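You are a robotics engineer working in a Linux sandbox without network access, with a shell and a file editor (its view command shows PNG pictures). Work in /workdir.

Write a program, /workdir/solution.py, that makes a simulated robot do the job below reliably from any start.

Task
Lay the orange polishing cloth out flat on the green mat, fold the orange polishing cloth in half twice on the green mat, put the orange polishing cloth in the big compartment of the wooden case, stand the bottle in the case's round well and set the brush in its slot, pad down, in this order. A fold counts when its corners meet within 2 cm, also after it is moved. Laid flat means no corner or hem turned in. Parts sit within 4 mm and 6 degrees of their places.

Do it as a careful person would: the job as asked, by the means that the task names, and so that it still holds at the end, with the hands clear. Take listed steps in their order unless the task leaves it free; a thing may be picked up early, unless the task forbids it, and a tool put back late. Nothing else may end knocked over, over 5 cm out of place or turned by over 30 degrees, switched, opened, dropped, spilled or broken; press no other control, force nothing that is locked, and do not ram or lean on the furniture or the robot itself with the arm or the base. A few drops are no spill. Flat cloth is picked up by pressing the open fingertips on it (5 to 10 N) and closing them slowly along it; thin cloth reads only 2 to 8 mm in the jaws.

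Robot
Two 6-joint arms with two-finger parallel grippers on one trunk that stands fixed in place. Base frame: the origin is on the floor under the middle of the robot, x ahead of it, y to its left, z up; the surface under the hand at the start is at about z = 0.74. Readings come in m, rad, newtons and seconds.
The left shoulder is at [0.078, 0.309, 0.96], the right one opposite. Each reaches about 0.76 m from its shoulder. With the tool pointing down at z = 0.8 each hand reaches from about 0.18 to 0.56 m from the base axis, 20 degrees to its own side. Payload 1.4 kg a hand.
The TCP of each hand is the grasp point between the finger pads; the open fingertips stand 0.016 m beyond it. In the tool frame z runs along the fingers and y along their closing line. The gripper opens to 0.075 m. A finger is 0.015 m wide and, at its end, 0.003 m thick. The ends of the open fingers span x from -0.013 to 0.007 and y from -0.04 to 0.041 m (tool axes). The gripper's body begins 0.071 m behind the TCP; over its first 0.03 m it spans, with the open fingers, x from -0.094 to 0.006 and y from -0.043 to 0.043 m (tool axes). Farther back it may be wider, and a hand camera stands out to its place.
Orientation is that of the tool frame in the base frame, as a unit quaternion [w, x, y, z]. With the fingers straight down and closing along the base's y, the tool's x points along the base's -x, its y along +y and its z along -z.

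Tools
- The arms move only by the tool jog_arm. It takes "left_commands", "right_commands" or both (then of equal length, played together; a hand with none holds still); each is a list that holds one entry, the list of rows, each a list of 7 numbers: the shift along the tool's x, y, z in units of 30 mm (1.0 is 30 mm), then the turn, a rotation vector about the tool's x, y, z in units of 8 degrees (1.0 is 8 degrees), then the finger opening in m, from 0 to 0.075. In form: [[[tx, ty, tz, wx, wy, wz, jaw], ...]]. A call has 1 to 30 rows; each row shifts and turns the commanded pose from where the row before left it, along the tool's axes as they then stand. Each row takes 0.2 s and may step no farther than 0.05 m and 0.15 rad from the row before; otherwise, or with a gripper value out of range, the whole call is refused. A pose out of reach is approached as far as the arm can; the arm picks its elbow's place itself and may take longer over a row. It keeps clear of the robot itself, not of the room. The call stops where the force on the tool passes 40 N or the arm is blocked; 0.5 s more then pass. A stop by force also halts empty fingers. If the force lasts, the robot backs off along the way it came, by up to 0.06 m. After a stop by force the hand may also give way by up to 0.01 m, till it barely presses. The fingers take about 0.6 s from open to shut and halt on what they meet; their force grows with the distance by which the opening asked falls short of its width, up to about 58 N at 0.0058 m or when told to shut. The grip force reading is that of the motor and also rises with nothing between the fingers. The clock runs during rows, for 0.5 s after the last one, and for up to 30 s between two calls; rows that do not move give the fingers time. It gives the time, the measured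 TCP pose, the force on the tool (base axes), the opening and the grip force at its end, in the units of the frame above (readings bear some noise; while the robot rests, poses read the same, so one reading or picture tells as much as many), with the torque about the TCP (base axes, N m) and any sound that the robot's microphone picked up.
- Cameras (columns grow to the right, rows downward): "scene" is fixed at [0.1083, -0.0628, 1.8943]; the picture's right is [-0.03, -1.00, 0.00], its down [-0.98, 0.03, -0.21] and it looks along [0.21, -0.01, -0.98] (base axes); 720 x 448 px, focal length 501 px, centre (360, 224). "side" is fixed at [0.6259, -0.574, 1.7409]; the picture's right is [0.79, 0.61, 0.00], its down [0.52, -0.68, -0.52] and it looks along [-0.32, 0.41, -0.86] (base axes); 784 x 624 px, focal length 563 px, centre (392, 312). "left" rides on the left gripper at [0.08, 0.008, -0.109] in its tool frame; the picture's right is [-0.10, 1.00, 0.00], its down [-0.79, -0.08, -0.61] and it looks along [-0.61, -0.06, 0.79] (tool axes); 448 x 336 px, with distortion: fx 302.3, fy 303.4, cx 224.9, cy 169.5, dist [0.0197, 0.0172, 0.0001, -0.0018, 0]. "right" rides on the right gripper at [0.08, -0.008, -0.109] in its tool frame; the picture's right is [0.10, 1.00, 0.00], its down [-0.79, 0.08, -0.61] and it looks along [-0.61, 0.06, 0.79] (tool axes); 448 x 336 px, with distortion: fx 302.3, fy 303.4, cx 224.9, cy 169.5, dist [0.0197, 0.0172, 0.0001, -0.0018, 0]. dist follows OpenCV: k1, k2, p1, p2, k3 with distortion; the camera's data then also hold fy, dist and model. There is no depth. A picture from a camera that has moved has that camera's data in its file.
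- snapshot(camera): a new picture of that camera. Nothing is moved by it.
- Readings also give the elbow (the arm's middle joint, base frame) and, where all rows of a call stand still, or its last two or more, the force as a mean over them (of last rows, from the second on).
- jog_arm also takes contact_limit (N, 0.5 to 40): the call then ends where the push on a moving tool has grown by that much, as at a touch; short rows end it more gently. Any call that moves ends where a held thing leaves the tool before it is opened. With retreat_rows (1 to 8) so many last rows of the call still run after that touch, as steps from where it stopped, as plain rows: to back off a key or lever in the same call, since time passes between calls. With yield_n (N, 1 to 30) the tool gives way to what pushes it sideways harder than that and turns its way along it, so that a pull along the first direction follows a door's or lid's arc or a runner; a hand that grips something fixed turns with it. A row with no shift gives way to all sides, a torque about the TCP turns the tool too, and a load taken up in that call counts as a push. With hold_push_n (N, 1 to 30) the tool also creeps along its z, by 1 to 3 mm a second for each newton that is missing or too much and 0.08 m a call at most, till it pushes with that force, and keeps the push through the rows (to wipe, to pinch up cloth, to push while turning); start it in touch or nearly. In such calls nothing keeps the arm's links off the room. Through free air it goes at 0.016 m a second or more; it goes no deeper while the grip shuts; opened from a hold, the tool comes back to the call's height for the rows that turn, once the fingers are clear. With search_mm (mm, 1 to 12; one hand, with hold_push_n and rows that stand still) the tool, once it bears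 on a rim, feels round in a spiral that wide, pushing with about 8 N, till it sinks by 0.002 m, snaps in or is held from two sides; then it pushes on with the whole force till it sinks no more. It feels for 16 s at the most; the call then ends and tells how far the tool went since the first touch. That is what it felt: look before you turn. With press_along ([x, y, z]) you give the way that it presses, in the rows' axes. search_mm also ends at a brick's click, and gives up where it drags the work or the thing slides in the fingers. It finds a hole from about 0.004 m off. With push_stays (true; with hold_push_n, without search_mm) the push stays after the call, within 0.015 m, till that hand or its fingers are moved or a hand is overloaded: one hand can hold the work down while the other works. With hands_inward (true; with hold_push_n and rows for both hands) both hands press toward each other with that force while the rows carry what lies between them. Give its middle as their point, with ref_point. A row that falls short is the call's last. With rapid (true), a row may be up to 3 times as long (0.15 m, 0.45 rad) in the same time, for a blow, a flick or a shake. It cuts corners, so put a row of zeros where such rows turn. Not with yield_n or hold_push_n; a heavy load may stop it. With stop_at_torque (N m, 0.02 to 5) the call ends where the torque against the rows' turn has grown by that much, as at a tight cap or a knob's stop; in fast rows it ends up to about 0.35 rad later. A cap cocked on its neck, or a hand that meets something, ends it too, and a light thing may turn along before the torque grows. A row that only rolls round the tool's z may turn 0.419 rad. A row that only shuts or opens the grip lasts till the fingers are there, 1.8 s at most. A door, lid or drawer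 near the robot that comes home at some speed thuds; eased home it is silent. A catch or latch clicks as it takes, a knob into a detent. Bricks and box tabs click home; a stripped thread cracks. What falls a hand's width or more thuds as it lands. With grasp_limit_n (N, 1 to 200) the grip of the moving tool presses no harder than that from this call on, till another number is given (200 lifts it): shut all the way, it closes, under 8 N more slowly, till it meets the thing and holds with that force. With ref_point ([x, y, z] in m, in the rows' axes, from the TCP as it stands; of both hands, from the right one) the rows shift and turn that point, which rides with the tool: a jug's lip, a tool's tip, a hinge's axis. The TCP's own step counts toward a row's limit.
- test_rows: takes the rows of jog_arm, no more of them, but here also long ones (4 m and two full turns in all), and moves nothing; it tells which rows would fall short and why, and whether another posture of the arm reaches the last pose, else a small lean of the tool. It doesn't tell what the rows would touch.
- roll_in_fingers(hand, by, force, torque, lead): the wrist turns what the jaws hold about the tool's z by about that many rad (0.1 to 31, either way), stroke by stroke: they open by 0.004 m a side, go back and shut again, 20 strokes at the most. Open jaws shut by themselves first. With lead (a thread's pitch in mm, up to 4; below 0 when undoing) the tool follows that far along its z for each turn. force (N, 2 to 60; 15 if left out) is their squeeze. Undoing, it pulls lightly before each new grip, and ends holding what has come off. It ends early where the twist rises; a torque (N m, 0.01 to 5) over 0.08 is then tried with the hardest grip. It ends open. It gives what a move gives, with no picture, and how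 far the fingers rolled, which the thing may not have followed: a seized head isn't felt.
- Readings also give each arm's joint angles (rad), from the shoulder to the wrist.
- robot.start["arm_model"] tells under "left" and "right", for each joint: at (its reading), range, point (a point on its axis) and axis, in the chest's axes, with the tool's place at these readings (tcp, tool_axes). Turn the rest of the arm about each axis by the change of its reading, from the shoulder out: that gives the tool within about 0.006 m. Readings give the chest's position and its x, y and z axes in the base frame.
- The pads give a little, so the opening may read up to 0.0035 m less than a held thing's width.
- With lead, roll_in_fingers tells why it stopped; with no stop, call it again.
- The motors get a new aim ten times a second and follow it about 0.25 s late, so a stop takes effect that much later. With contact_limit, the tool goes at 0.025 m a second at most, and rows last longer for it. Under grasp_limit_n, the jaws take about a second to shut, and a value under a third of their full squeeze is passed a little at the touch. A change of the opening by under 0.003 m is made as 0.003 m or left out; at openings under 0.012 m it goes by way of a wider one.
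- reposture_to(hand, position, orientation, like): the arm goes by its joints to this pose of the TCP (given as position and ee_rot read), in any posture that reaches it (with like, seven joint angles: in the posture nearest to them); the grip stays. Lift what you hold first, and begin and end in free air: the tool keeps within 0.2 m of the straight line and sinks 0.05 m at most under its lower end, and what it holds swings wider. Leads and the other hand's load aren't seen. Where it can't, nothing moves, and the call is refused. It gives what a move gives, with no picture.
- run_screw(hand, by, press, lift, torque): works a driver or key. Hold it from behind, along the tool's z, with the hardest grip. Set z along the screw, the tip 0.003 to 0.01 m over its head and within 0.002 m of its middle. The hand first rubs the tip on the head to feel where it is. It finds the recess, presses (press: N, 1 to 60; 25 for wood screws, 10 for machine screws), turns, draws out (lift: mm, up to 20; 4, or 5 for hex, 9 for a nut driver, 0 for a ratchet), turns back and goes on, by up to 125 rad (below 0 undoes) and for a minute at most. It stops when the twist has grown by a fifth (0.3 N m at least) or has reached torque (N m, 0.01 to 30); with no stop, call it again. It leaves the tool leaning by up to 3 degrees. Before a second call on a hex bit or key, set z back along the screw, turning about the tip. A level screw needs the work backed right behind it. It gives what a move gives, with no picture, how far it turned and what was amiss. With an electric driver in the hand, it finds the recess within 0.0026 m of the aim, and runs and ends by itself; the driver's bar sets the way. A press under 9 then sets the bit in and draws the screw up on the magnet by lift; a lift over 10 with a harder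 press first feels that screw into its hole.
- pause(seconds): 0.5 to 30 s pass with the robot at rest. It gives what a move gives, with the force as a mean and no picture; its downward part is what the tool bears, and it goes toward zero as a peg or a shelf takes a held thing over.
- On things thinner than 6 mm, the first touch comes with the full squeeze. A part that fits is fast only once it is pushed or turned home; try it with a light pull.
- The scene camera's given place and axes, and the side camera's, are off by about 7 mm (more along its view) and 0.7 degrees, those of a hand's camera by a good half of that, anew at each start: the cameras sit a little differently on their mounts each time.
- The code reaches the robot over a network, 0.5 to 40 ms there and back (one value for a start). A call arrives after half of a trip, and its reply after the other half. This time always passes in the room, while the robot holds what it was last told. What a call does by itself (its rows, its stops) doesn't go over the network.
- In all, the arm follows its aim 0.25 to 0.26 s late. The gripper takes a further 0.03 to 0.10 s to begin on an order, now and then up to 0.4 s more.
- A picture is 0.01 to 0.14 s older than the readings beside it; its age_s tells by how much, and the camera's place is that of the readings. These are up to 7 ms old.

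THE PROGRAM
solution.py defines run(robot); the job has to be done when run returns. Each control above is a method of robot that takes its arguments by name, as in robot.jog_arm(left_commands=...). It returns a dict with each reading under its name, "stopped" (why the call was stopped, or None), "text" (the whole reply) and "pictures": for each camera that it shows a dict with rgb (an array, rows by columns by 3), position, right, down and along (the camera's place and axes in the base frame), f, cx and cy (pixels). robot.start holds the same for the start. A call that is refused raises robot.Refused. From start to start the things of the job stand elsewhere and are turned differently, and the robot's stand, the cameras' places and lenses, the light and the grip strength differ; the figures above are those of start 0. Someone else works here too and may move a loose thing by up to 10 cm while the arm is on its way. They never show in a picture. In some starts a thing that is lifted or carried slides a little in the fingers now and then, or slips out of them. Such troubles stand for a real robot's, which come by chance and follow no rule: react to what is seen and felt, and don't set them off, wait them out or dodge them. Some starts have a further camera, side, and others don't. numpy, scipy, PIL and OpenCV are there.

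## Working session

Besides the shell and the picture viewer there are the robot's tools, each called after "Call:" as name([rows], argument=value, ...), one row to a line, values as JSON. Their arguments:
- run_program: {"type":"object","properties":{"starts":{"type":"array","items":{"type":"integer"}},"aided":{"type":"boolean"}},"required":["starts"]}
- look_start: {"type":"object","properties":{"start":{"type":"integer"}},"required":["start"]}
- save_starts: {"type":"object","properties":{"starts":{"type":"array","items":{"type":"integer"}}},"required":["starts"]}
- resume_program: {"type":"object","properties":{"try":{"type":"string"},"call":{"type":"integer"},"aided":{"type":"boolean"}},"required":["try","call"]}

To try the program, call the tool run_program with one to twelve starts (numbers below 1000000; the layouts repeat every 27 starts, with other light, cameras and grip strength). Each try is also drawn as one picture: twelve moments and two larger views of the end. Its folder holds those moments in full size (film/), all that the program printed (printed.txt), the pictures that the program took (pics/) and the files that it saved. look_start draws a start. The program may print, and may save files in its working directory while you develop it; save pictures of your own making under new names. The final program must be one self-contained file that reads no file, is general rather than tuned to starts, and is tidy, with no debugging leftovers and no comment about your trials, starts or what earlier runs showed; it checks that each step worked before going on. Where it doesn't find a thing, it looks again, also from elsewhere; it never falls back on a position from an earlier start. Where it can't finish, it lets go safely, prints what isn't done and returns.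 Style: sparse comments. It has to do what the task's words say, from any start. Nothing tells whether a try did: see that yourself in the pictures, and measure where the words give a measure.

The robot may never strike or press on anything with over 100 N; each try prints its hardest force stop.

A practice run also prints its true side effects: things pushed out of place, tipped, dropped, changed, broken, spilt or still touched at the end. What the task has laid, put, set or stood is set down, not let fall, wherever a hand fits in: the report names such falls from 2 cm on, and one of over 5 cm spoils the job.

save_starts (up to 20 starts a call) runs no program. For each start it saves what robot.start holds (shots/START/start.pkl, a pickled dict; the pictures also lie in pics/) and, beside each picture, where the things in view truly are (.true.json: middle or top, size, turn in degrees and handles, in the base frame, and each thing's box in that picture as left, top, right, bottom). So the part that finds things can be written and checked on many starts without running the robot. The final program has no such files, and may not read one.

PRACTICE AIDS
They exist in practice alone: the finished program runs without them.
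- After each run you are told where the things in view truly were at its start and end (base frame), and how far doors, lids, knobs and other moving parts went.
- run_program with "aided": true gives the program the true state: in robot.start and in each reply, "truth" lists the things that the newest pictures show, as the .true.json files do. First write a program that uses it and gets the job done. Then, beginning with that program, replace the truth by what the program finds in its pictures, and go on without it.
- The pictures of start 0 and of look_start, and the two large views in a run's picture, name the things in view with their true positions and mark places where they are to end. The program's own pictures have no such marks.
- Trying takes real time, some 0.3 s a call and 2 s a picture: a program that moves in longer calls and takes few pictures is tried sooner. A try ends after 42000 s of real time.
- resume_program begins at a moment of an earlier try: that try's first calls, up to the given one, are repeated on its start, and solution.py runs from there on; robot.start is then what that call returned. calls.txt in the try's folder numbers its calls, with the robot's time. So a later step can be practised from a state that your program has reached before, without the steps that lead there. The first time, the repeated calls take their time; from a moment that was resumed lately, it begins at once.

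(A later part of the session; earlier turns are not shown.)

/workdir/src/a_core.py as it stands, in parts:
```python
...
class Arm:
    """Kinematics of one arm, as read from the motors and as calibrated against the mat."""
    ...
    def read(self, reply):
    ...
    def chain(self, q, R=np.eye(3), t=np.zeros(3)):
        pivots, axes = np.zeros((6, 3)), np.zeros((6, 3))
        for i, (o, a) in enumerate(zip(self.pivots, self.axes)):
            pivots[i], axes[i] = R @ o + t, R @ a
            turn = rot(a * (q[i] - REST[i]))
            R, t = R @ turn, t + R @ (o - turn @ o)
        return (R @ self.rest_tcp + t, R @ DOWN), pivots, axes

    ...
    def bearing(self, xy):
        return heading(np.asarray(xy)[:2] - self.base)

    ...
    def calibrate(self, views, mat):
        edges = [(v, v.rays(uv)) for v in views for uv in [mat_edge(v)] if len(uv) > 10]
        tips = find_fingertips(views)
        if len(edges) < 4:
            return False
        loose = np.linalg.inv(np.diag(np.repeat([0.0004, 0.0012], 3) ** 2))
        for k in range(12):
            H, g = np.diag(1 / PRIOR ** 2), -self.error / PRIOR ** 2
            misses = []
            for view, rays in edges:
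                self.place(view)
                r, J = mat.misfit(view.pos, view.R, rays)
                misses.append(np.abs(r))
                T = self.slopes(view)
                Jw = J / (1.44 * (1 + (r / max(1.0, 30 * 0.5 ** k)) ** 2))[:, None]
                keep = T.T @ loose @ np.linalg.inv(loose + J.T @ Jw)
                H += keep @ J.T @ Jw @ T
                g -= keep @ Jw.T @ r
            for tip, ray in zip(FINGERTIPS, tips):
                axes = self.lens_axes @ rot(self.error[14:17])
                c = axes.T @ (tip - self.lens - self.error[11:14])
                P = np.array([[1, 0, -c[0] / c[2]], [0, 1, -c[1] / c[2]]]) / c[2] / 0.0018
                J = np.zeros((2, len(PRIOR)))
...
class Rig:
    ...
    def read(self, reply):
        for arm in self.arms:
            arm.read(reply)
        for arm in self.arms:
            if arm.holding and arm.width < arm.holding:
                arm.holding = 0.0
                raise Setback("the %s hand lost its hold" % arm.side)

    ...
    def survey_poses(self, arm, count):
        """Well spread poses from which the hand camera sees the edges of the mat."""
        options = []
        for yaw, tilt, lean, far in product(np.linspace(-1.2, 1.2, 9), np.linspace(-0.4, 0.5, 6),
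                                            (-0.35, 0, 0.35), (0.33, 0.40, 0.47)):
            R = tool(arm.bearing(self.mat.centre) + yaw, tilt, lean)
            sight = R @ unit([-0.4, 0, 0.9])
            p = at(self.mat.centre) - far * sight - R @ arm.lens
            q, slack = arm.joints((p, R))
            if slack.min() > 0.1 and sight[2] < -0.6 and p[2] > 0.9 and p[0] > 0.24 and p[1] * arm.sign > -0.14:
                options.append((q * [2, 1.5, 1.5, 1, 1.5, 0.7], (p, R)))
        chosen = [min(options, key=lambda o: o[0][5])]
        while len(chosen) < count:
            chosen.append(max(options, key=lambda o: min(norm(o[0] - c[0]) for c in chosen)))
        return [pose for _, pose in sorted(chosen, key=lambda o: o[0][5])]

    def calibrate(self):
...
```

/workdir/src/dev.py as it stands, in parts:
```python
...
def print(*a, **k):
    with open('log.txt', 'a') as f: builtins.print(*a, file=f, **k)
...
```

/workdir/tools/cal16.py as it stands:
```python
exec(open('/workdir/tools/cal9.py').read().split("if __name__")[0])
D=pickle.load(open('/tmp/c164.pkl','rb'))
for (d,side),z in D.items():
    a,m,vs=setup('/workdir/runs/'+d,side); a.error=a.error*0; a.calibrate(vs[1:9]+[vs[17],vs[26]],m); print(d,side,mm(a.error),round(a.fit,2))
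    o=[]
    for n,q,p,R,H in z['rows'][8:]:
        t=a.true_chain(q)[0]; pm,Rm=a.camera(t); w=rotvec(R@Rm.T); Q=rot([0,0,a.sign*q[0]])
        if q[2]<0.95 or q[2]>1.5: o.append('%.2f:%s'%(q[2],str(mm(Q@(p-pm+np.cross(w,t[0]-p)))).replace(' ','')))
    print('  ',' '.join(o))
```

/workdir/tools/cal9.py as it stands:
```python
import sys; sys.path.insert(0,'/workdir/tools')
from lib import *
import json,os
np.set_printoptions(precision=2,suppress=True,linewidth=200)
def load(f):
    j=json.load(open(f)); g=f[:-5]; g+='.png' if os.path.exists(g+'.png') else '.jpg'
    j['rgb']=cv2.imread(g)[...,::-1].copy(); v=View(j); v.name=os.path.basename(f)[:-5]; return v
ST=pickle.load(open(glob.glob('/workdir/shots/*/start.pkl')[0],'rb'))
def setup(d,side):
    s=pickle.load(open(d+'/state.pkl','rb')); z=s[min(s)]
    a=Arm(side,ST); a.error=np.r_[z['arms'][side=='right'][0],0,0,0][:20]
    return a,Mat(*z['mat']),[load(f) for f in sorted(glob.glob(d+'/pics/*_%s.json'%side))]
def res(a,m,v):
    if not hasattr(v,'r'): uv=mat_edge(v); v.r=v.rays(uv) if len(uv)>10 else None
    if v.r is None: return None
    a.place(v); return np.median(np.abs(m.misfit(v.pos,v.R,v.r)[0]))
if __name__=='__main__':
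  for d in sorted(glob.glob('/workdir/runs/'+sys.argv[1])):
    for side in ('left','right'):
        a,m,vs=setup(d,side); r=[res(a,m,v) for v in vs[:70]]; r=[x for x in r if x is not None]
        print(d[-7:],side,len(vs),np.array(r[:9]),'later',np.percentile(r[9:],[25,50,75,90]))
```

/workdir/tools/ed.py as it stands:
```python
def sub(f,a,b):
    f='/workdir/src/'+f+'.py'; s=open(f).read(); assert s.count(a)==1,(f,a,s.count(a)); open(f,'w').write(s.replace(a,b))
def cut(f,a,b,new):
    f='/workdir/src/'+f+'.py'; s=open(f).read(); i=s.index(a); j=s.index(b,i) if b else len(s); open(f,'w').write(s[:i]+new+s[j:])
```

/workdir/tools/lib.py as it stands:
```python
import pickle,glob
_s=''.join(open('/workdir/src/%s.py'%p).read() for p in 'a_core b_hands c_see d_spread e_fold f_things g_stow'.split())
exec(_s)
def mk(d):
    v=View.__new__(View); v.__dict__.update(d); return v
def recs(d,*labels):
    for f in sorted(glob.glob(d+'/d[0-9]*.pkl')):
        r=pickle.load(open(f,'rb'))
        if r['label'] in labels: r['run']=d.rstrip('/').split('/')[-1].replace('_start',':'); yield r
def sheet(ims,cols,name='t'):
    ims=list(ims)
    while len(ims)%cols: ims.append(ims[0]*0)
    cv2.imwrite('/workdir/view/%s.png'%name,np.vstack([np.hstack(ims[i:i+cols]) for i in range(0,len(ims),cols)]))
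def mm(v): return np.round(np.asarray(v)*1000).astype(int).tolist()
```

```bash
cd /workdir && python3 - <<'EOF'
exec(open('tools/ed.py').read())
sub('a_core',"""        for k in range(12):
            H, g""","""        for k in range(18):
            H, g""")
sub('a_core',"max(1.0, 30 * 0.5 ** k)","max(1.0, 40 * 0.75 ** k)")
sub('a_core',"""        return [pose for _, pose in sorted(chosen, key=lambda o: o[0][5])]
""","""        poses = [pose for _, pose in sorted(chosen, key=lambda o: o[0][5])]
        yaw = -arm.sign * arm.bearing(self.mat.centre)
        first, last = (arm.chain([yaw + 0.35 * s, 0.93, 0.63, 1.44, np.pi / 2 + 0.3 * s, 1.25 * s])[0] for s in (-1, 1))
        return [first, *poses, last]
""")
EOF
time python3 tools/cal16.py; python3 - <<'EOF'
exec(open('/workdir/tools/cal9.py').read().split("if __name__")[0])
a=Arm('left',ST)
for s in (-1,1): print(a.chain([0.7 + 0.35 * s, 0.93, 0.63, 1.44, np.pi / 2 + 0.3 * s, 1.25 * s])[0][0])
EOF
```

```text
164_start21 left [-17, 4, 1, -5, -17, 6, 10, -10, -72, 11, 66, -1, -1, -1, 4, 1, 2, 2, 3, -16] 0.24
   1.70:[0,1,0] 0.92:[-1,0,0] 0.85:[0,0,0] 0.78:[0,0,0] 0.71:[0,0,0] 0.63:[0,0,0] 1.69:[0,1,1] 0.91:[-1,0,1] 0.83:[-1,0,0] 0.77:[0,0,0] 0.69:[0,0,0] 0.61:[0,0,0]
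164_start21 right [1, -2, 0, -2, -9, -7, 0, -2, -11, -24, -4, -2, 0, 3, 2, 0, 0, 0, 0, 0] 0.27
   1.70:[0,-1,0] 0.90:[0,0,0] 0.82:[1,0,0] 0.76:[1,-1,0] 0.67:[1,-1,0] 0.61:[1,-1,0] 1.70:[-1,-1,0] 0.91:[0,-1,0] 0.84:[0,-1,0] 0.77:[0,-1,0] 0.70:[0,-1,0] 0.63:[0,0,0]
164_start7 left [10, -2, -2, 5, -27, 12, 15, 5, 56, 4, -5, 1, 0, -2, 3, -3, -2, 3, -1, -12] 0.21
   1.70:[0,-3,-6] 0.90:[-1,0,0] 0.84:[-1,0,0] 0.77:[-1,0,0] 0.70:[-1,0,0] 0.62:[-1,0,0] 1.69:[0,-2,2] 0.88:[1,1,0] 0.82:[1,1,0] 0.75:[0,1,0] 0.68:[0,1,0] 0.61:[0,1,0]
164_start7 right [-7, -5, -1, 1, -11, -13, 5, -7, 15, -16, 14, 8, -3, -6, -2, 4, 2, 0, 0, 0] 0.16
   1.69:[0,-1,1] 0.88:[0,0,0] 0.80:[1,0,0] 0.74:[0,1,0] 0.66:[0,1,0] 0.56:[0,0,0] 1.70:[0,-1,0] 0.92:[0,-1,0] 0.85:[0,-1,0] 0.78:[0,-1,0] 0.71:[0,-1,0] 0.62:[0,-1,0]
164_start9 left [-38, 7, 3, 0, -8, 0, 9, -12, -107, -5, 14, -1, -2, 0, 3, -4, 1, 4, -1, -3] 0.28
   1.71:[0,0,0] 0.90:[0,-1,1] 0.82:[0,0,0] 0.75:[0,0,0] 0.70:[0,0,0] 0.63:[0,0,0] 1.70:[0,0,0] 0.89:[0,-1,0] 0.82:[0,-1,0] 0.74:[-1,-1,0] 0.67:[-2,-5,0] 0.61:[-3,-7,1]
164_start9 right [-1, 5, -3, -4, -18, -19, 12, -5, 63, -31, 32, 3, 2, -6, -5, -5, -2, 4, -4, 2] 0.23
   0.89:[0,0,0] 0.82:[0,0,0] 0.75:[0,0,0] 0.68:[0,0,0] 0.60:[0,0,0] 1.70:[0,0,0] 0.90:[0,-1,1] 0.83:[0,-2,1] 0.76:[0,-1,0] 0.69:[0,-2,0] 0.61:[0,-2,0]
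[0.52 0.12 0.94]
[ 0.32 -0.13  0.94]
real	0m8.874s
user	0m8.872s
sys	0m0.122s
```

```bash
cd /workdir && cat src/c_see.py src/d_spread.py
```

```text
# ---------------------------------------------------------------- seeing the cloth

SIDE = 0.25
FLAT, STRIP, SQUARE = (SIDE, SIDE), (SIDE / 2, SIDE), (SIDE / 2, SIDE / 2)


def grow(mask, size):
    return cv2.dilate(mask.astype(np.uint8), np.ones((size, size), np.uint8)) > 0


def cloth_pixels(view, dimmest=-1.2):
    """Masks of the cloth and of the bare table or mat; everything else hides the table."""
    red, yellow, light = np.moveaxis(chroma(view.rgb) - view.wood, -1, 0)
    cloth = (red > 0.09 + 0.3 * np.maximum(yellow, 0)) & (light > dimmest)
    mat = red < -0.42
    border = grow(cloth, 5) & grow(mat, 5)
    cloth |= border & (red > -0.1) & (yellow > -0.25) & ~grow(~cloth & ~border & (np.abs(red) < 0.1), 3)
    bare = (mat | border | (np.abs(red - 0.3 * yellow) < 0.1) & (yellow > -0.17) & (light > -1.1)) & ~cloth
    return cloth & (view.hidden == 0), bare & (view.hidden == 0)


class Corner:
    """A bend of the outline, with straight lines fitted to both its sides."""

    def __init__(self, shape, index):
        ring, step = shape.ring, shape.spacing
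        self.index = index
        self.sides, self.lengths, lines, rough, known = [], [], [], [], []
        for sense in (1, -1):
            run = (index + sense * np.arange(int(0.27 / step))) % len(ring)
            near = slice(int(0.007 / step), int(0.034 / step))
            mean, along = fit_line(ring[run[near]])
            lines.append((mean, along))
            rough.append(np.std(cross(along, ring[run[near]] - mean)))
            known.append(shape.sure[run[:near.stop]].mean())
            length = 0.034
            while length < 0.26 and shape.sure[run[int(length / step)]]:
                points = ring[run[near.start:int((length + 0.008) / step)]]
                mean, along = fit_line(points)
                if np.abs(cross(along, points - mean)).max() > 0.002 + 0.015 * length:
                    break
                length += 0.008
            self.sides.append(lines[-1][1])
            self.lengths.append(length)
        (p, u), (q, v) = lines
        self.angle = np.arccos(np.clip(u @ v, -1, 1))
        self.xy = p + u * cross(q - p, v) / cross(u, v) if abs(cross(u, v)) > 0.3 else ring[index]
        self.inward = unit(u + v)
        self.blunt = np.linalg.norm(ring - self.xy, axis=1).min()
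        self.rough, self.known = max(rough), min(known)
        self.cost = ((self.angle - np.pi / 2) / 0.17) ** 2 + (self.blunt / (0.001 + shape.grain)) ** 2
        self.cost += (self.rough / 0.0007) ** 2 + 10 * (1 - self.known) + sum(0.03 / n for n in self.lengths)


def cross(a, b):
    return a[..., 0] * b[..., 1] - a[..., 1] * b[..., 0]


def fit_line(points):
    mean = points.mean(0)
    along = np.linalg.svd(points - mean, full_matrices=False)[2][0]
    return mean, along * np.sign(along @ (points[-1] - points[0]) + 1e-12)


class Shape:
    """The cloth's outline on the table, as these views show it."""

    def __init__(self, views, grid, hidden=(), height=0.001, dimmest=-1.2):
        self.grid, points = grid, grid.points(height)
        seen, free = [], []
        for view in views:
            cloth, bare = cloth_pixels(view, dimmest)
            seen.append(view.sample(cv2.GaussianBlur(cloth.astype(np.float32), (0, 0), 0.6), points))
            free.append(view.sample(cv2.GaussianBlur(bare.astype(np.float32), (0, 0), 0.6), points))
        self.grain = min(norm(v.pos - points[len(points) // 2, len(points) // 2]) / v.K[0, 0] for v in views)
        self.bare = np.max(free, 0) > 0.5
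        mask = (np.max(seen, 0) > 0.5) & ~self.bare
        for centre, half, _ in hidden:
            mask &= (np.abs(grid.xy - centre) > half).any(-1)
        self.mask = ndi.binary_fill_holes(largest(ndi.binary_opening(mask, iterations=1)))
        self.area = self.mask.sum() * grid.step ** 2
        self.corners = []
        if self.area < 0.001:
            return
        self.centre = grid.xy[self.mask].mean(0)
        ring = cv2.findContours(self.mask.astype(np.uint8), cv2.RETR_EXTERNAL, cv2.CHAIN_APPROX_NONE)[0][0][:, 0, ::-1]
        ring = ndi.gaussian_filter1d(grid.origin + ring * grid.step, 1.0, axis=0, mode="wrap")
        run = np.r_[0, np.cumsum(np.linalg.norm(np.roll(ring, -1, 0) - ring, axis=1))]
        self.spacing = 0.001
        even = np.arange(0, run[-1], self.spacing)
        ring = np.stack([np.interp(even, run, np.r_[c, c[0]]) for c in ring.T], 1)
        self.ring = ring = ring if cross(ring, np.roll(ring, -1, 0)).sum() > 0 else ring[::-1]
        along = unit(np.roll(ring, -8, 0) - np.roll(ring, 8, 0))
        self.inward = np.c_[-along[:, 1], along[:, 0]]
        self.sure = grid.value(self.bare, ring - self.inward * (0.002 + 1.5 * self.grain)) > 0.5
        ahead, behind = unit(np.roll(ring, -18, 0) - ring), unit(ring - np.roll(ring, 18, 0))
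        bend = np.arctan2(cross(behind, ahead), (behind * ahead).sum(1))
        peaks = np.nonzero((bend > 0.6) & (bend == ndi.maximum_filter1d(bend, 25, mode="wrap")))[0]
        self.corners = sorted((Corner(self, i) for i in peaks), key=lambda c: c.cost)

    def depth(self):
        """How far each place lies inside the outline."""
        return (ndi.distance_transform_edt(self.mask) - ndi.distance_transform_edt(~self.mask)) * self.grid.step

    def deepest(self, among=True):
        return self.grid.xy.reshape(-1, 2)[np.argmax(self.depth() * among)]

    def box(self):
        """The four outermost points, by their signs along x and y, and how far the outline strays from their sides."""
        yaw = wrap(np.radians(cv2.minAreaRect(self.ring.astype(np.float32))[2]), np.pi / 2)
        keys = (1, 1), (-1, 1), (-1, -1), (1, -1)
        points = np.array([self.ring[np.argmax(self.ring @ way(yaw + heading(key)))] for key in keys])
        outside = cross(self.ring[:, None] - points, unit(np.roll(points, -1, 0) - points)).max(1)
        return dict(zip(keys, points)), np.abs(outside).max()

    def misfit(self, size, curl=0.0):
        """The pose of the rectangle of this size that fits best, and the outline's greatest distance from it.
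        Corners that curl up look short, so they get this allowance."""
        centre, half = self.centre, np.array(size) / 2
        yaw = wrap(np.radians(cv2.minAreaRect(self.ring.astype(np.float32))[2]), np.pi / 2)
        for _ in range(4):
            axes = rot([0, 0, yaw])[:2, :2]
            local = (self.ring - centre) @ axes
            over = np.abs(local) - half
            out = axes.T[np.argmax(over, 1)] * np.sign(local[np.arange(len(local)), np.argmax(over, 1)])[:, None]
            step = np.linalg.lstsq(np.c_[out, cross(self.ring - centre, out)], over.max(1), rcond=None)[0]
            centre, yaw = centre + step[:2], yaw + step[2]
        blunt = [np.linalg.norm(local - half * key, axis=1).min() - self.grain for key in product((-1, 1), repeat=2)]
        stray = np.abs(over.max(1)) - curl * (over.min(1) > -0.03)
        return centre, yaw, max(stray.max(), max(blunt) - curl)

    def fits(self, size, within):
        return self.area > 0.7 * size[0] * size[1] and self.misfit(size)[2] < within


# ---------------------------------------------------------------- spreading the cloth

HEM = 0.008
ONE_LAYER = 0.0025


def survey(rig, arms=()):
    views = rig.overview() + [rig.look(arm) for arm in arms]
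    shape = Shape(views, Grid(rig.mat.point(0, -0.1), 0.48, 0.0015), rig.obstacles)
    keep(rig, 'survey', views)  # DEV
    return shape


def search(rig):
    """Looks for the cloth with the fixed cameras, then with each hand; None if the left hand has fetched it."""
    spots = ((rig.right, (0, -0.3)), (rig.right, (-0.15, -0.1)), (rig.right, (0.15, -0.4)), (rig.left, (-0.15, 0.1)),
             (rig.left, (0.15, 0.2)), (rig.left, (0, 0.5)))
    shape = survey(rig)
    if shape.area < 0.003 and fetch(rig):
        return None
    for arm, spot in spots:
        if shape.area > 0.001:
            return shape
        xy = rig.mat.point(*spot)
        shape = Shape([inspect(rig, arm, at(xy), 0.25)], Grid(xy, 0.3, 0.0015), rig.obstacles)
        rig.park()
    raise Failed("the cloth is not to be seen")


def lane(rig):
    """Where across the mat both arms work best."""
    return np.clip(-rig.mat.centre[1], -0.035, 0.035)


def inside(xy, inward, closing, gap):
    """The spot nearest to a corner at which both open fingertips stand on the cloth."""
    sides = [way(heading(inward) + turn) for turn in (-np.pi / 4, np.pi / 4)]
    return xy + sum(u * (HEM + 0.003 * abs(cross(u, closing)) + gap / 2 * abs(u @ closing)) for u in sides)


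def closer(rig, arm, xy, inward, within=0.015):
    """The corner near `xy` as the hand's camera shows it, or None if there is no cloth there."""
    view = rig.look(arm)
    close = Shape([view], Grid(xy, 0.09, 0.0007), rig.obstacles)
    keep(rig, 'close', [view], xy=xy, corner=True)  # DEV
    if close.area < 0.001 or np.linalg.norm(close.ring - xy, axis=1).min() > 0.04:
        return None
    for c in close.corners:
        if norm(c.xy - xy) < within and c.known > 0.5 and c.blunt < 0.01:
            return c.xy, c.inward
    return close.ring[np.argmin(np.linalg.norm(close.ring - xy, axis=1))], inward


def take(rig, corners, gap=GAP, slack=0.7, single=False):
    """Each arm pinches its corner (xy, inward, turn), the ridge being turned from the corner's middle line."""
    depth = dict.fromkeys(corners, 0.0)

    def places(arms):
        found = {}
        for arm in arms:
            xy, inward, turn = corners[arm]
            xy, ridge = xy + depth[arm] * inward, heading(inward) + turn
            R = pinch_tool(rig, arm, inside(xy, inward, way(ridge + np.pi / 2), gap), ridge, slack,
                           0.3 * (len(corners) - 1))
            if R is None:
                print('   no tool', arm.side, mm(xy - rig.mat.centre))  # DEV
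                return None
            found[arm] = inside(xy, inward, R[:2, 1], gap), R
            arm.body = wrap(heading(inward) - facing(R))
        return found

    corners = dict(corners)
    for attempt in range(3):
        arms = [arm for arm in corners if not arm.holding]
        plan = places(arms)
        if plan is None or not hover(rig, {arm: ((xy + corners[arm][0]) / 2, R) for arm, (xy, R) in plan.items()}, gap):
            return False
        for arm in arms:
            seen = closer(rig, arm, *corners[arm][:2])
            if seen is None:
                print('   not there')  # DEV
                return False
            corners[arm] = (*seen, corners[arm][2])
        plan = places(arms)
        if plan is None:
            return False
        if pinch(rig, plan, gap) is None:
            return False
        for arm in arms: d = np.linalg.norm(_data[-1]['own'][:, :2] - corners[arm][0], axis=1); print('   take', arm.side, mm(corners[arm][0] - rig.mat.centre), 'c%d miss %d' % (d.argmin(), 1000 * d.min()), 'body %.1f tilt %.2f gap %d' % (arm.body, np.arccos(-plan[arm][1][2, 2]), gap * 1000), 'w %d' % (arm.width * 1e4))  # DEV
        again = [arm for arm in arms if not arm.holding or single and attempt < 2 and arm.width > ONE_LAYER]
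        if not again:
            return True
        gap = min(gap + 0.01 * any(not arm.holding for arm in again), 0.06)
        for arm in again:
            depth[arm] += 0.02 * bool(arm.holding)
        let_go(rig, again, gap)
    return False


def release(rig, arms):
    let_go(rig, arms)
    rig.park(*arms)


def put_down(rig):
    """Lowers whatever cloth the hands hold to the mat before they let go."""
    arms = [arm for arm in rig.arms if arm.holding]
    if arms:
        middle = np.mean([tip(arm)[:2] for arm in arms], 0)
        shift = rig.mat.point(*np.clip(rig.mat.local(middle), (-0.08, -0.3), (0.1, 0.08))) - middle
        carry(rig, {arm: [[*(tip(arm)[:2] + shift), height, facing(arm.aim[1])] for height in (tip(arm)[2], 0.015)]
                    for arm in arms})
    release(rig, rig.arms)


def trail(rig, arm, length):
    """Lets the cloth hang from one hand and draws it out on the table, its tail towards the other arm."""
    mat, s = rig.mat, arm.sign
    start = mat.point(-0.09, -0.12 * s + (s < 0) * 0.03)
    start[1] = np.clip(start[1], -0.18, 0.06)
    along = unit([np.interp(mat.centre[0], (0.5, 0.575), (0.42, 0.42 if s > 0 else 0.1)), 0.9 * s])
    yaw = heading(-along) - arm.body
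    carry(rig, {arm: [[*(tip(arm)[:2] + start) / 2, 0.28, yaw], [*start, 0.35, yaw]]}, rest=2)
    carry(rig, {arm: [[*(start + along * 0.12), length - 0.04, yaw],
                      [*(start + along * (length + 0.07)), 0.035 + 0.015 * s, yaw]]}, speed=0.15, least=0.45, skew=0.6)


def sweep(rig, span, path, inward, **options):
    """Takes both hands abreast through waypoints (x on the mat, height)."""
    paths = {arm: [[*rig.mat.point(x, lane(rig) + arm.sign * span / 2), height, -arm.sign * inward - arm.body]
                   for x, height in path] for arm in rig.arms}

    def room(leaning):
        return min(apart({arm: reach(rig, arm, w[:2], w[2], w[3], *leaning) for arm, w in zip(paths, stop)})
                   for stop in zip(*paths.values()))

    leanings = (0.4, 0), (0.45, 0.4), (0.5, 0.8), (0.7, 0.4), (0.8, 0.8)
    least, skew = next((leaning for leaning in leanings if room(leaning) > 0.025), None) or max(leanings, key=room)
    carry(rig, paths, least=least, skew=skew, **options)


def between(rig):
    return norm((tip(rig.left) - tip(rig.right))[:2])


def hang(rig, span, x, inward):
    sweep(rig, min(between(rig), span), [(0.0, 0.22)], inward)
    sweep(rig, span, [(x, 0.225)], inward, rest=2)
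    say(rig, '  hang %.3f of %.3f' % (between(rig), span))  # DEV


def lay_away(rig, inward):
    """Draws the cloth down on the mat away from the robot, which brings its lowest corners to the front."""
    span = between(rig) + 0.012
    hang(rig, span, -0.14, inward)
    sweep(rig, span, [(-0.05, 0.165), (0.085, 0.015)], inward, speed=0.15)


def lay_flat(rig):
    """Draws the cloth towards the robot till its near hem hangs over the table's edge, where it falls open."""
    span, inward = min(between(rig) + 0.02, 0.238), np.pi / 4
    hang(rig, span, 0.12, inward)
    sweep(rig, span, [(0.02, 0.165), (-0.08, 0.08)], inward, speed=0.15)
    sweep(rig, span, [(-0.12, 0.05), (rig.edge, 0.04), (rig.edge - 0.01, 0.015)], inward, speed=0.15)
    shape = survey(rig, rig.arms)
    lying = np.where(shape.mask, rig.mat.local(shape.grid.xy)[..., 0] - rig.edge, 0).max(0)
    say(rig, '  lying %d' % (1e3 * np.median(lying[lying > 0]) if lying.any() else 0))  # DEV
    if (lying > 0.66 * SIDE).sum() <= (lying > 0).sum() / 2:
        lay_away(rig, inward)
    release(rig, rig.arms)


def draw_up(rig, shape):
    """Drags the cloth by its far corners from the table's edge to the middle of the mat."""
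    corners = shape.box()[0]
    half = np.array([SIDE, min(norm(corners[1, 1] - corners[1, -1]) + 0.008, SIDE)]) / 2
    if half[1] > 0.08:
        drag_corners(rig, corners, half, (1, 1), (1, -1))
    return survey(rig)


def corner_goal(rig, half, key):
    centre = np.interp(rig.mat.centre[0], (0.53, 0.57), (-0.007, -0.015)), lane(rig)
    return rig.mat.point(*(centre + (half + 0.002) * np.array(key)))


def drag_corners(rig, corners, half, *keys):
    stroke(rig, {arm: (corners[key] - 0.014 * np.array(key), corner_goal(rig, half, key) - 0.014 * np.array(key), 3.0)
                 for arm, key in zip(rig.arms, keys)})


def first_hold(rig, shape, tried):
    for c, arm in product(shape.corners, (rig.right, rig.left)):
        fresh = all(norm(c.xy - xy) > 0.015 for xy in tried)
        if fresh and c.known > 0.5 and pinch_tool(rig, arm, c.xy + 0.03 * c.inward, heading(c.inward)) is not None:
            tried.append(c.xy)
            return take(rig, {arm: (c.xy, c.inward, 0)}, 0.042)
    tried.clear()
    return False


def take_top(rig, arms, xy, floor=0.0):
    """Pinches the cloth away from its rim, where the upper layer comes up alone."""
    for arm in arms:
        pose = reach(rig, arm, xy, floor, arm.bearing(xy), 0.1)
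        if arm.margin(pose) > 0.05 and pose[1][2, 2] < -0.7:
            arm.body = 0.0
            rig.swing({arm: reach(rig, arm, xy, 0.09, arm.bearing(xy), np.arccos(-pose[1][2, 2]))}, jaw=0.04)
            return pinch(rig, {arm: (xy, pose[1])}, 0.04, 5.0, floor + 0.003, 0.02)
    return False


def take_tail(rig, holder):
    """The free hand takes the corner that is farthest from the other one's hold."""
    length = 0.27
    for _ in range(3):
        trail(rig, holder, length)
        shape, grip = survey(rig), tip(holder)[:2]
        must(shape.area > 0.001, "the cloth is hidden")
        far = np.linalg.norm(shape.ring - grip, axis=1)
        say(rig, 'trail %s far %.3f' % (holder.side, far.max()))  # DEV
        if far.max() < 0.17:
            break
        tails = [(c.xy, c.inward) for c in shape.corners if norm(c.xy - grip) > far.max() - 0.03]
        xy, inward = tails[0] if tails else (shape.ring[np.argmax(far)], shape.inward[np.argmax(far)])
        if take(rig, {rig.other(holder): (xy, inward, 0)}, 0.04):
            return True
        release(rig, [rig.other(holder)])
        length = np.clip(far.max() - 0.015, 0.19, 0.3)
    return False


def open_out(rig, holder):
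    """The holder changes over to a corner next to the other hand's; the cloth is then laid down by these two."""
    lay_away(rig, np.pi / 2)
    holder, free = rig.other(holder), holder
    let_go(rig, [free])
    peer(rig, free, rig.mat.point(0, lane(rig)))
    shape, grip = survey(rig, [free]), tip(holder)[:2]
    say(rig, 'folded')  # DEV
    print('   corners', [(mm(c.xy - rig.mat.centre), mm(norm(c.xy - grip)), round(float(c.cost), 1), round(float(max(u @ unit(grip - c.xy) for u in c.sides)), 2), 'T' if np.linalg.norm(own(rig)[:, :2] - c.xy, axis=1).min() < 0.01 else '') for c in shape.corners[:3]])  # DEV
    c = next((c for c in shape.corners if 0.14 < norm(c.xy - grip) < 0.26 and c.xy[0] < grip[0] - 0.07), None)
    if c and take(rig, {free: (c.xy, c.inward, np.pi / 4 * np.sign(cross(c.inward, grip - c.xy)))}, single=True):
        lay_flat(rig)


def peer(rig, arm, xy):
    """Turns the hand's camera on this place from the arm's own side, clear of the other hand."""
    for tilt in (0.0, 0.15, 0.3, 0.45):
        R = tool(arm.bearing(xy) - 0.5 * arm.sign, tilt)
        pose = at(xy) - R @ (arm.lens + 0.33 * unit([-0.6, 0, 0.8])), R
        if arm.margin(pose) > 0.05 and clear(rig, pose) and apart({arm: pose, rig.other(arm): rig.other(arm).aim}) > 0.04:
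            return rig.swing({arm: pose})
    return rig.park(arm)


def stretch(rig, shape):
    """Drags the corners, two opposite ones at a time, to where those of the flat cloth belong."""
    done, misfits = None, []
    for _ in range(4):
        misfits.append(shape.misfit(FLAT)[2])
        corners, _ = shape.box()
        moves = {key: corner_goal(rig, SIDE / 2, key) - xy for key, xy in corners.items()}
        say(rig, '  stretch misfit %d moves %d' % (1000 * shape.misfit(FLAT, 0.004)[2], 1000 * max(map(norm, moves.values()))))  # DEV
        if done and is_flat(rig, shape) or len(misfits) > 2 and misfits[-1] > 0.6 * misfits[-3]:
            break
        done = -done if done else max((1, -1), key=lambda k: moves[-k, 1] @ [-k, 1] + moves[k, -1] @ [k, -1])
        drag_corners(rig, corners, SIDE / 2, (-done, 1), (done, -1))
        shape = survey(rig)
        must(shape.area > 0.5 * SIDE ** 2, "the cloth has been rumpled")
    return shape


def is_flat(rig, shape):
    centre, yaw, misfit = shape.misfit(FLAT, rig.curl)
    return (misfit < 0.0065 and abs(yaw - rig.mat.yaw) < 0.12 and abs(rig.mat.local(centre)[1] - lane(rig)) < 0.02
            and (np.abs(rig.mat.local(shape.ring)) < MAT_HALF).all())


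def relay(rig, shape, turn_over=False):
    """Takes a half spread cloth by its near edge and lays it anew."""
    corners, _ = shape.box()
    ahead = heading(corners[-1, 1] - corners[-1, -1]) - np.pi / 2
    say(rig, 'relay %d' % turn_over)  # DEV
    taken = take(rig, {arm: (corners[-1, arm.sign], way(ahead - arm.sign * np.pi / 4), -arm.sign * np.pi / 4)
                       for arm in rig.arms}, slack=0.6)
    if taken and turn_over:
        lay_away(rig, np.pi / 4)
        release(rig, rig.arms)
    elif taken:
        lay_flat(rig)
    return taken


def spread(rig, layered):
    """Works the cloth open till it lies flat. If it keeps tucking a corner under, it is turned over."""
    tried, relays, trails = [], 0, 0
    for _ in range(60):
        try:
            holder = next((arm for arm in rig.arms if arm.holding), None)
            if holder and trails < 3:
                release(rig, [rig.other(holder)])
                relays, trails = 0, trails + 1
                layered = not take_tail(rig, holder)
                if not layered:
                    open_out(rig, holder)
                    continue
            put_down(rig)
            trails, shape = 0, search(rig)
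            if shape is None:
                continue
            local = rig.mat.local(shape.ring)
            hung = local[:, 0].min() < rig.edge + 0.008 and np.abs(local[:, 1]).max() < 0.25
            if hung:
                say(rig, 'over1')  # DEV
                shape = draw_up(rig, shape)
                must(shape.area > 0.001, "the cloth is hidden")
            say(rig, 'free area %.2f stray %d' % (shape.area / SIDE ** 2, 1000 * shape.box()[1]))  # DEV
            if shape.area > 0.9 * SIDE ** 2 and shape.box()[1] < 0.02:
                shape = stretch(rig, shape)
            if is_flat(rig, shape):
                return shape
            if hung and shape.misfit(FLAT, 0.02)[2] < 0.0065:
                rig.curl, relays = min(rig.curl + 0.0015, 0.012), 0
                relay(rig, shape, turn_over=True)
            elif shape.area > 0.6 * SIDE ** 2 and relays < 2 + 2 * (shape.area > 0.92 * SIDE ** 2):
                relays += 1 if relay(rig, shape, hung and relays == 2) else 2
            elif not (layered and take_top(rig, rig.arms[::-1], shape.deepest())):
                release(rig, rig.arms)
                layered = not first_hold(rig, survey(rig) if layered else shape, tried)
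        except Setback as setback:
            print("Trying again:", setback)
    raise Failed("the cloth would not lie flat")
```

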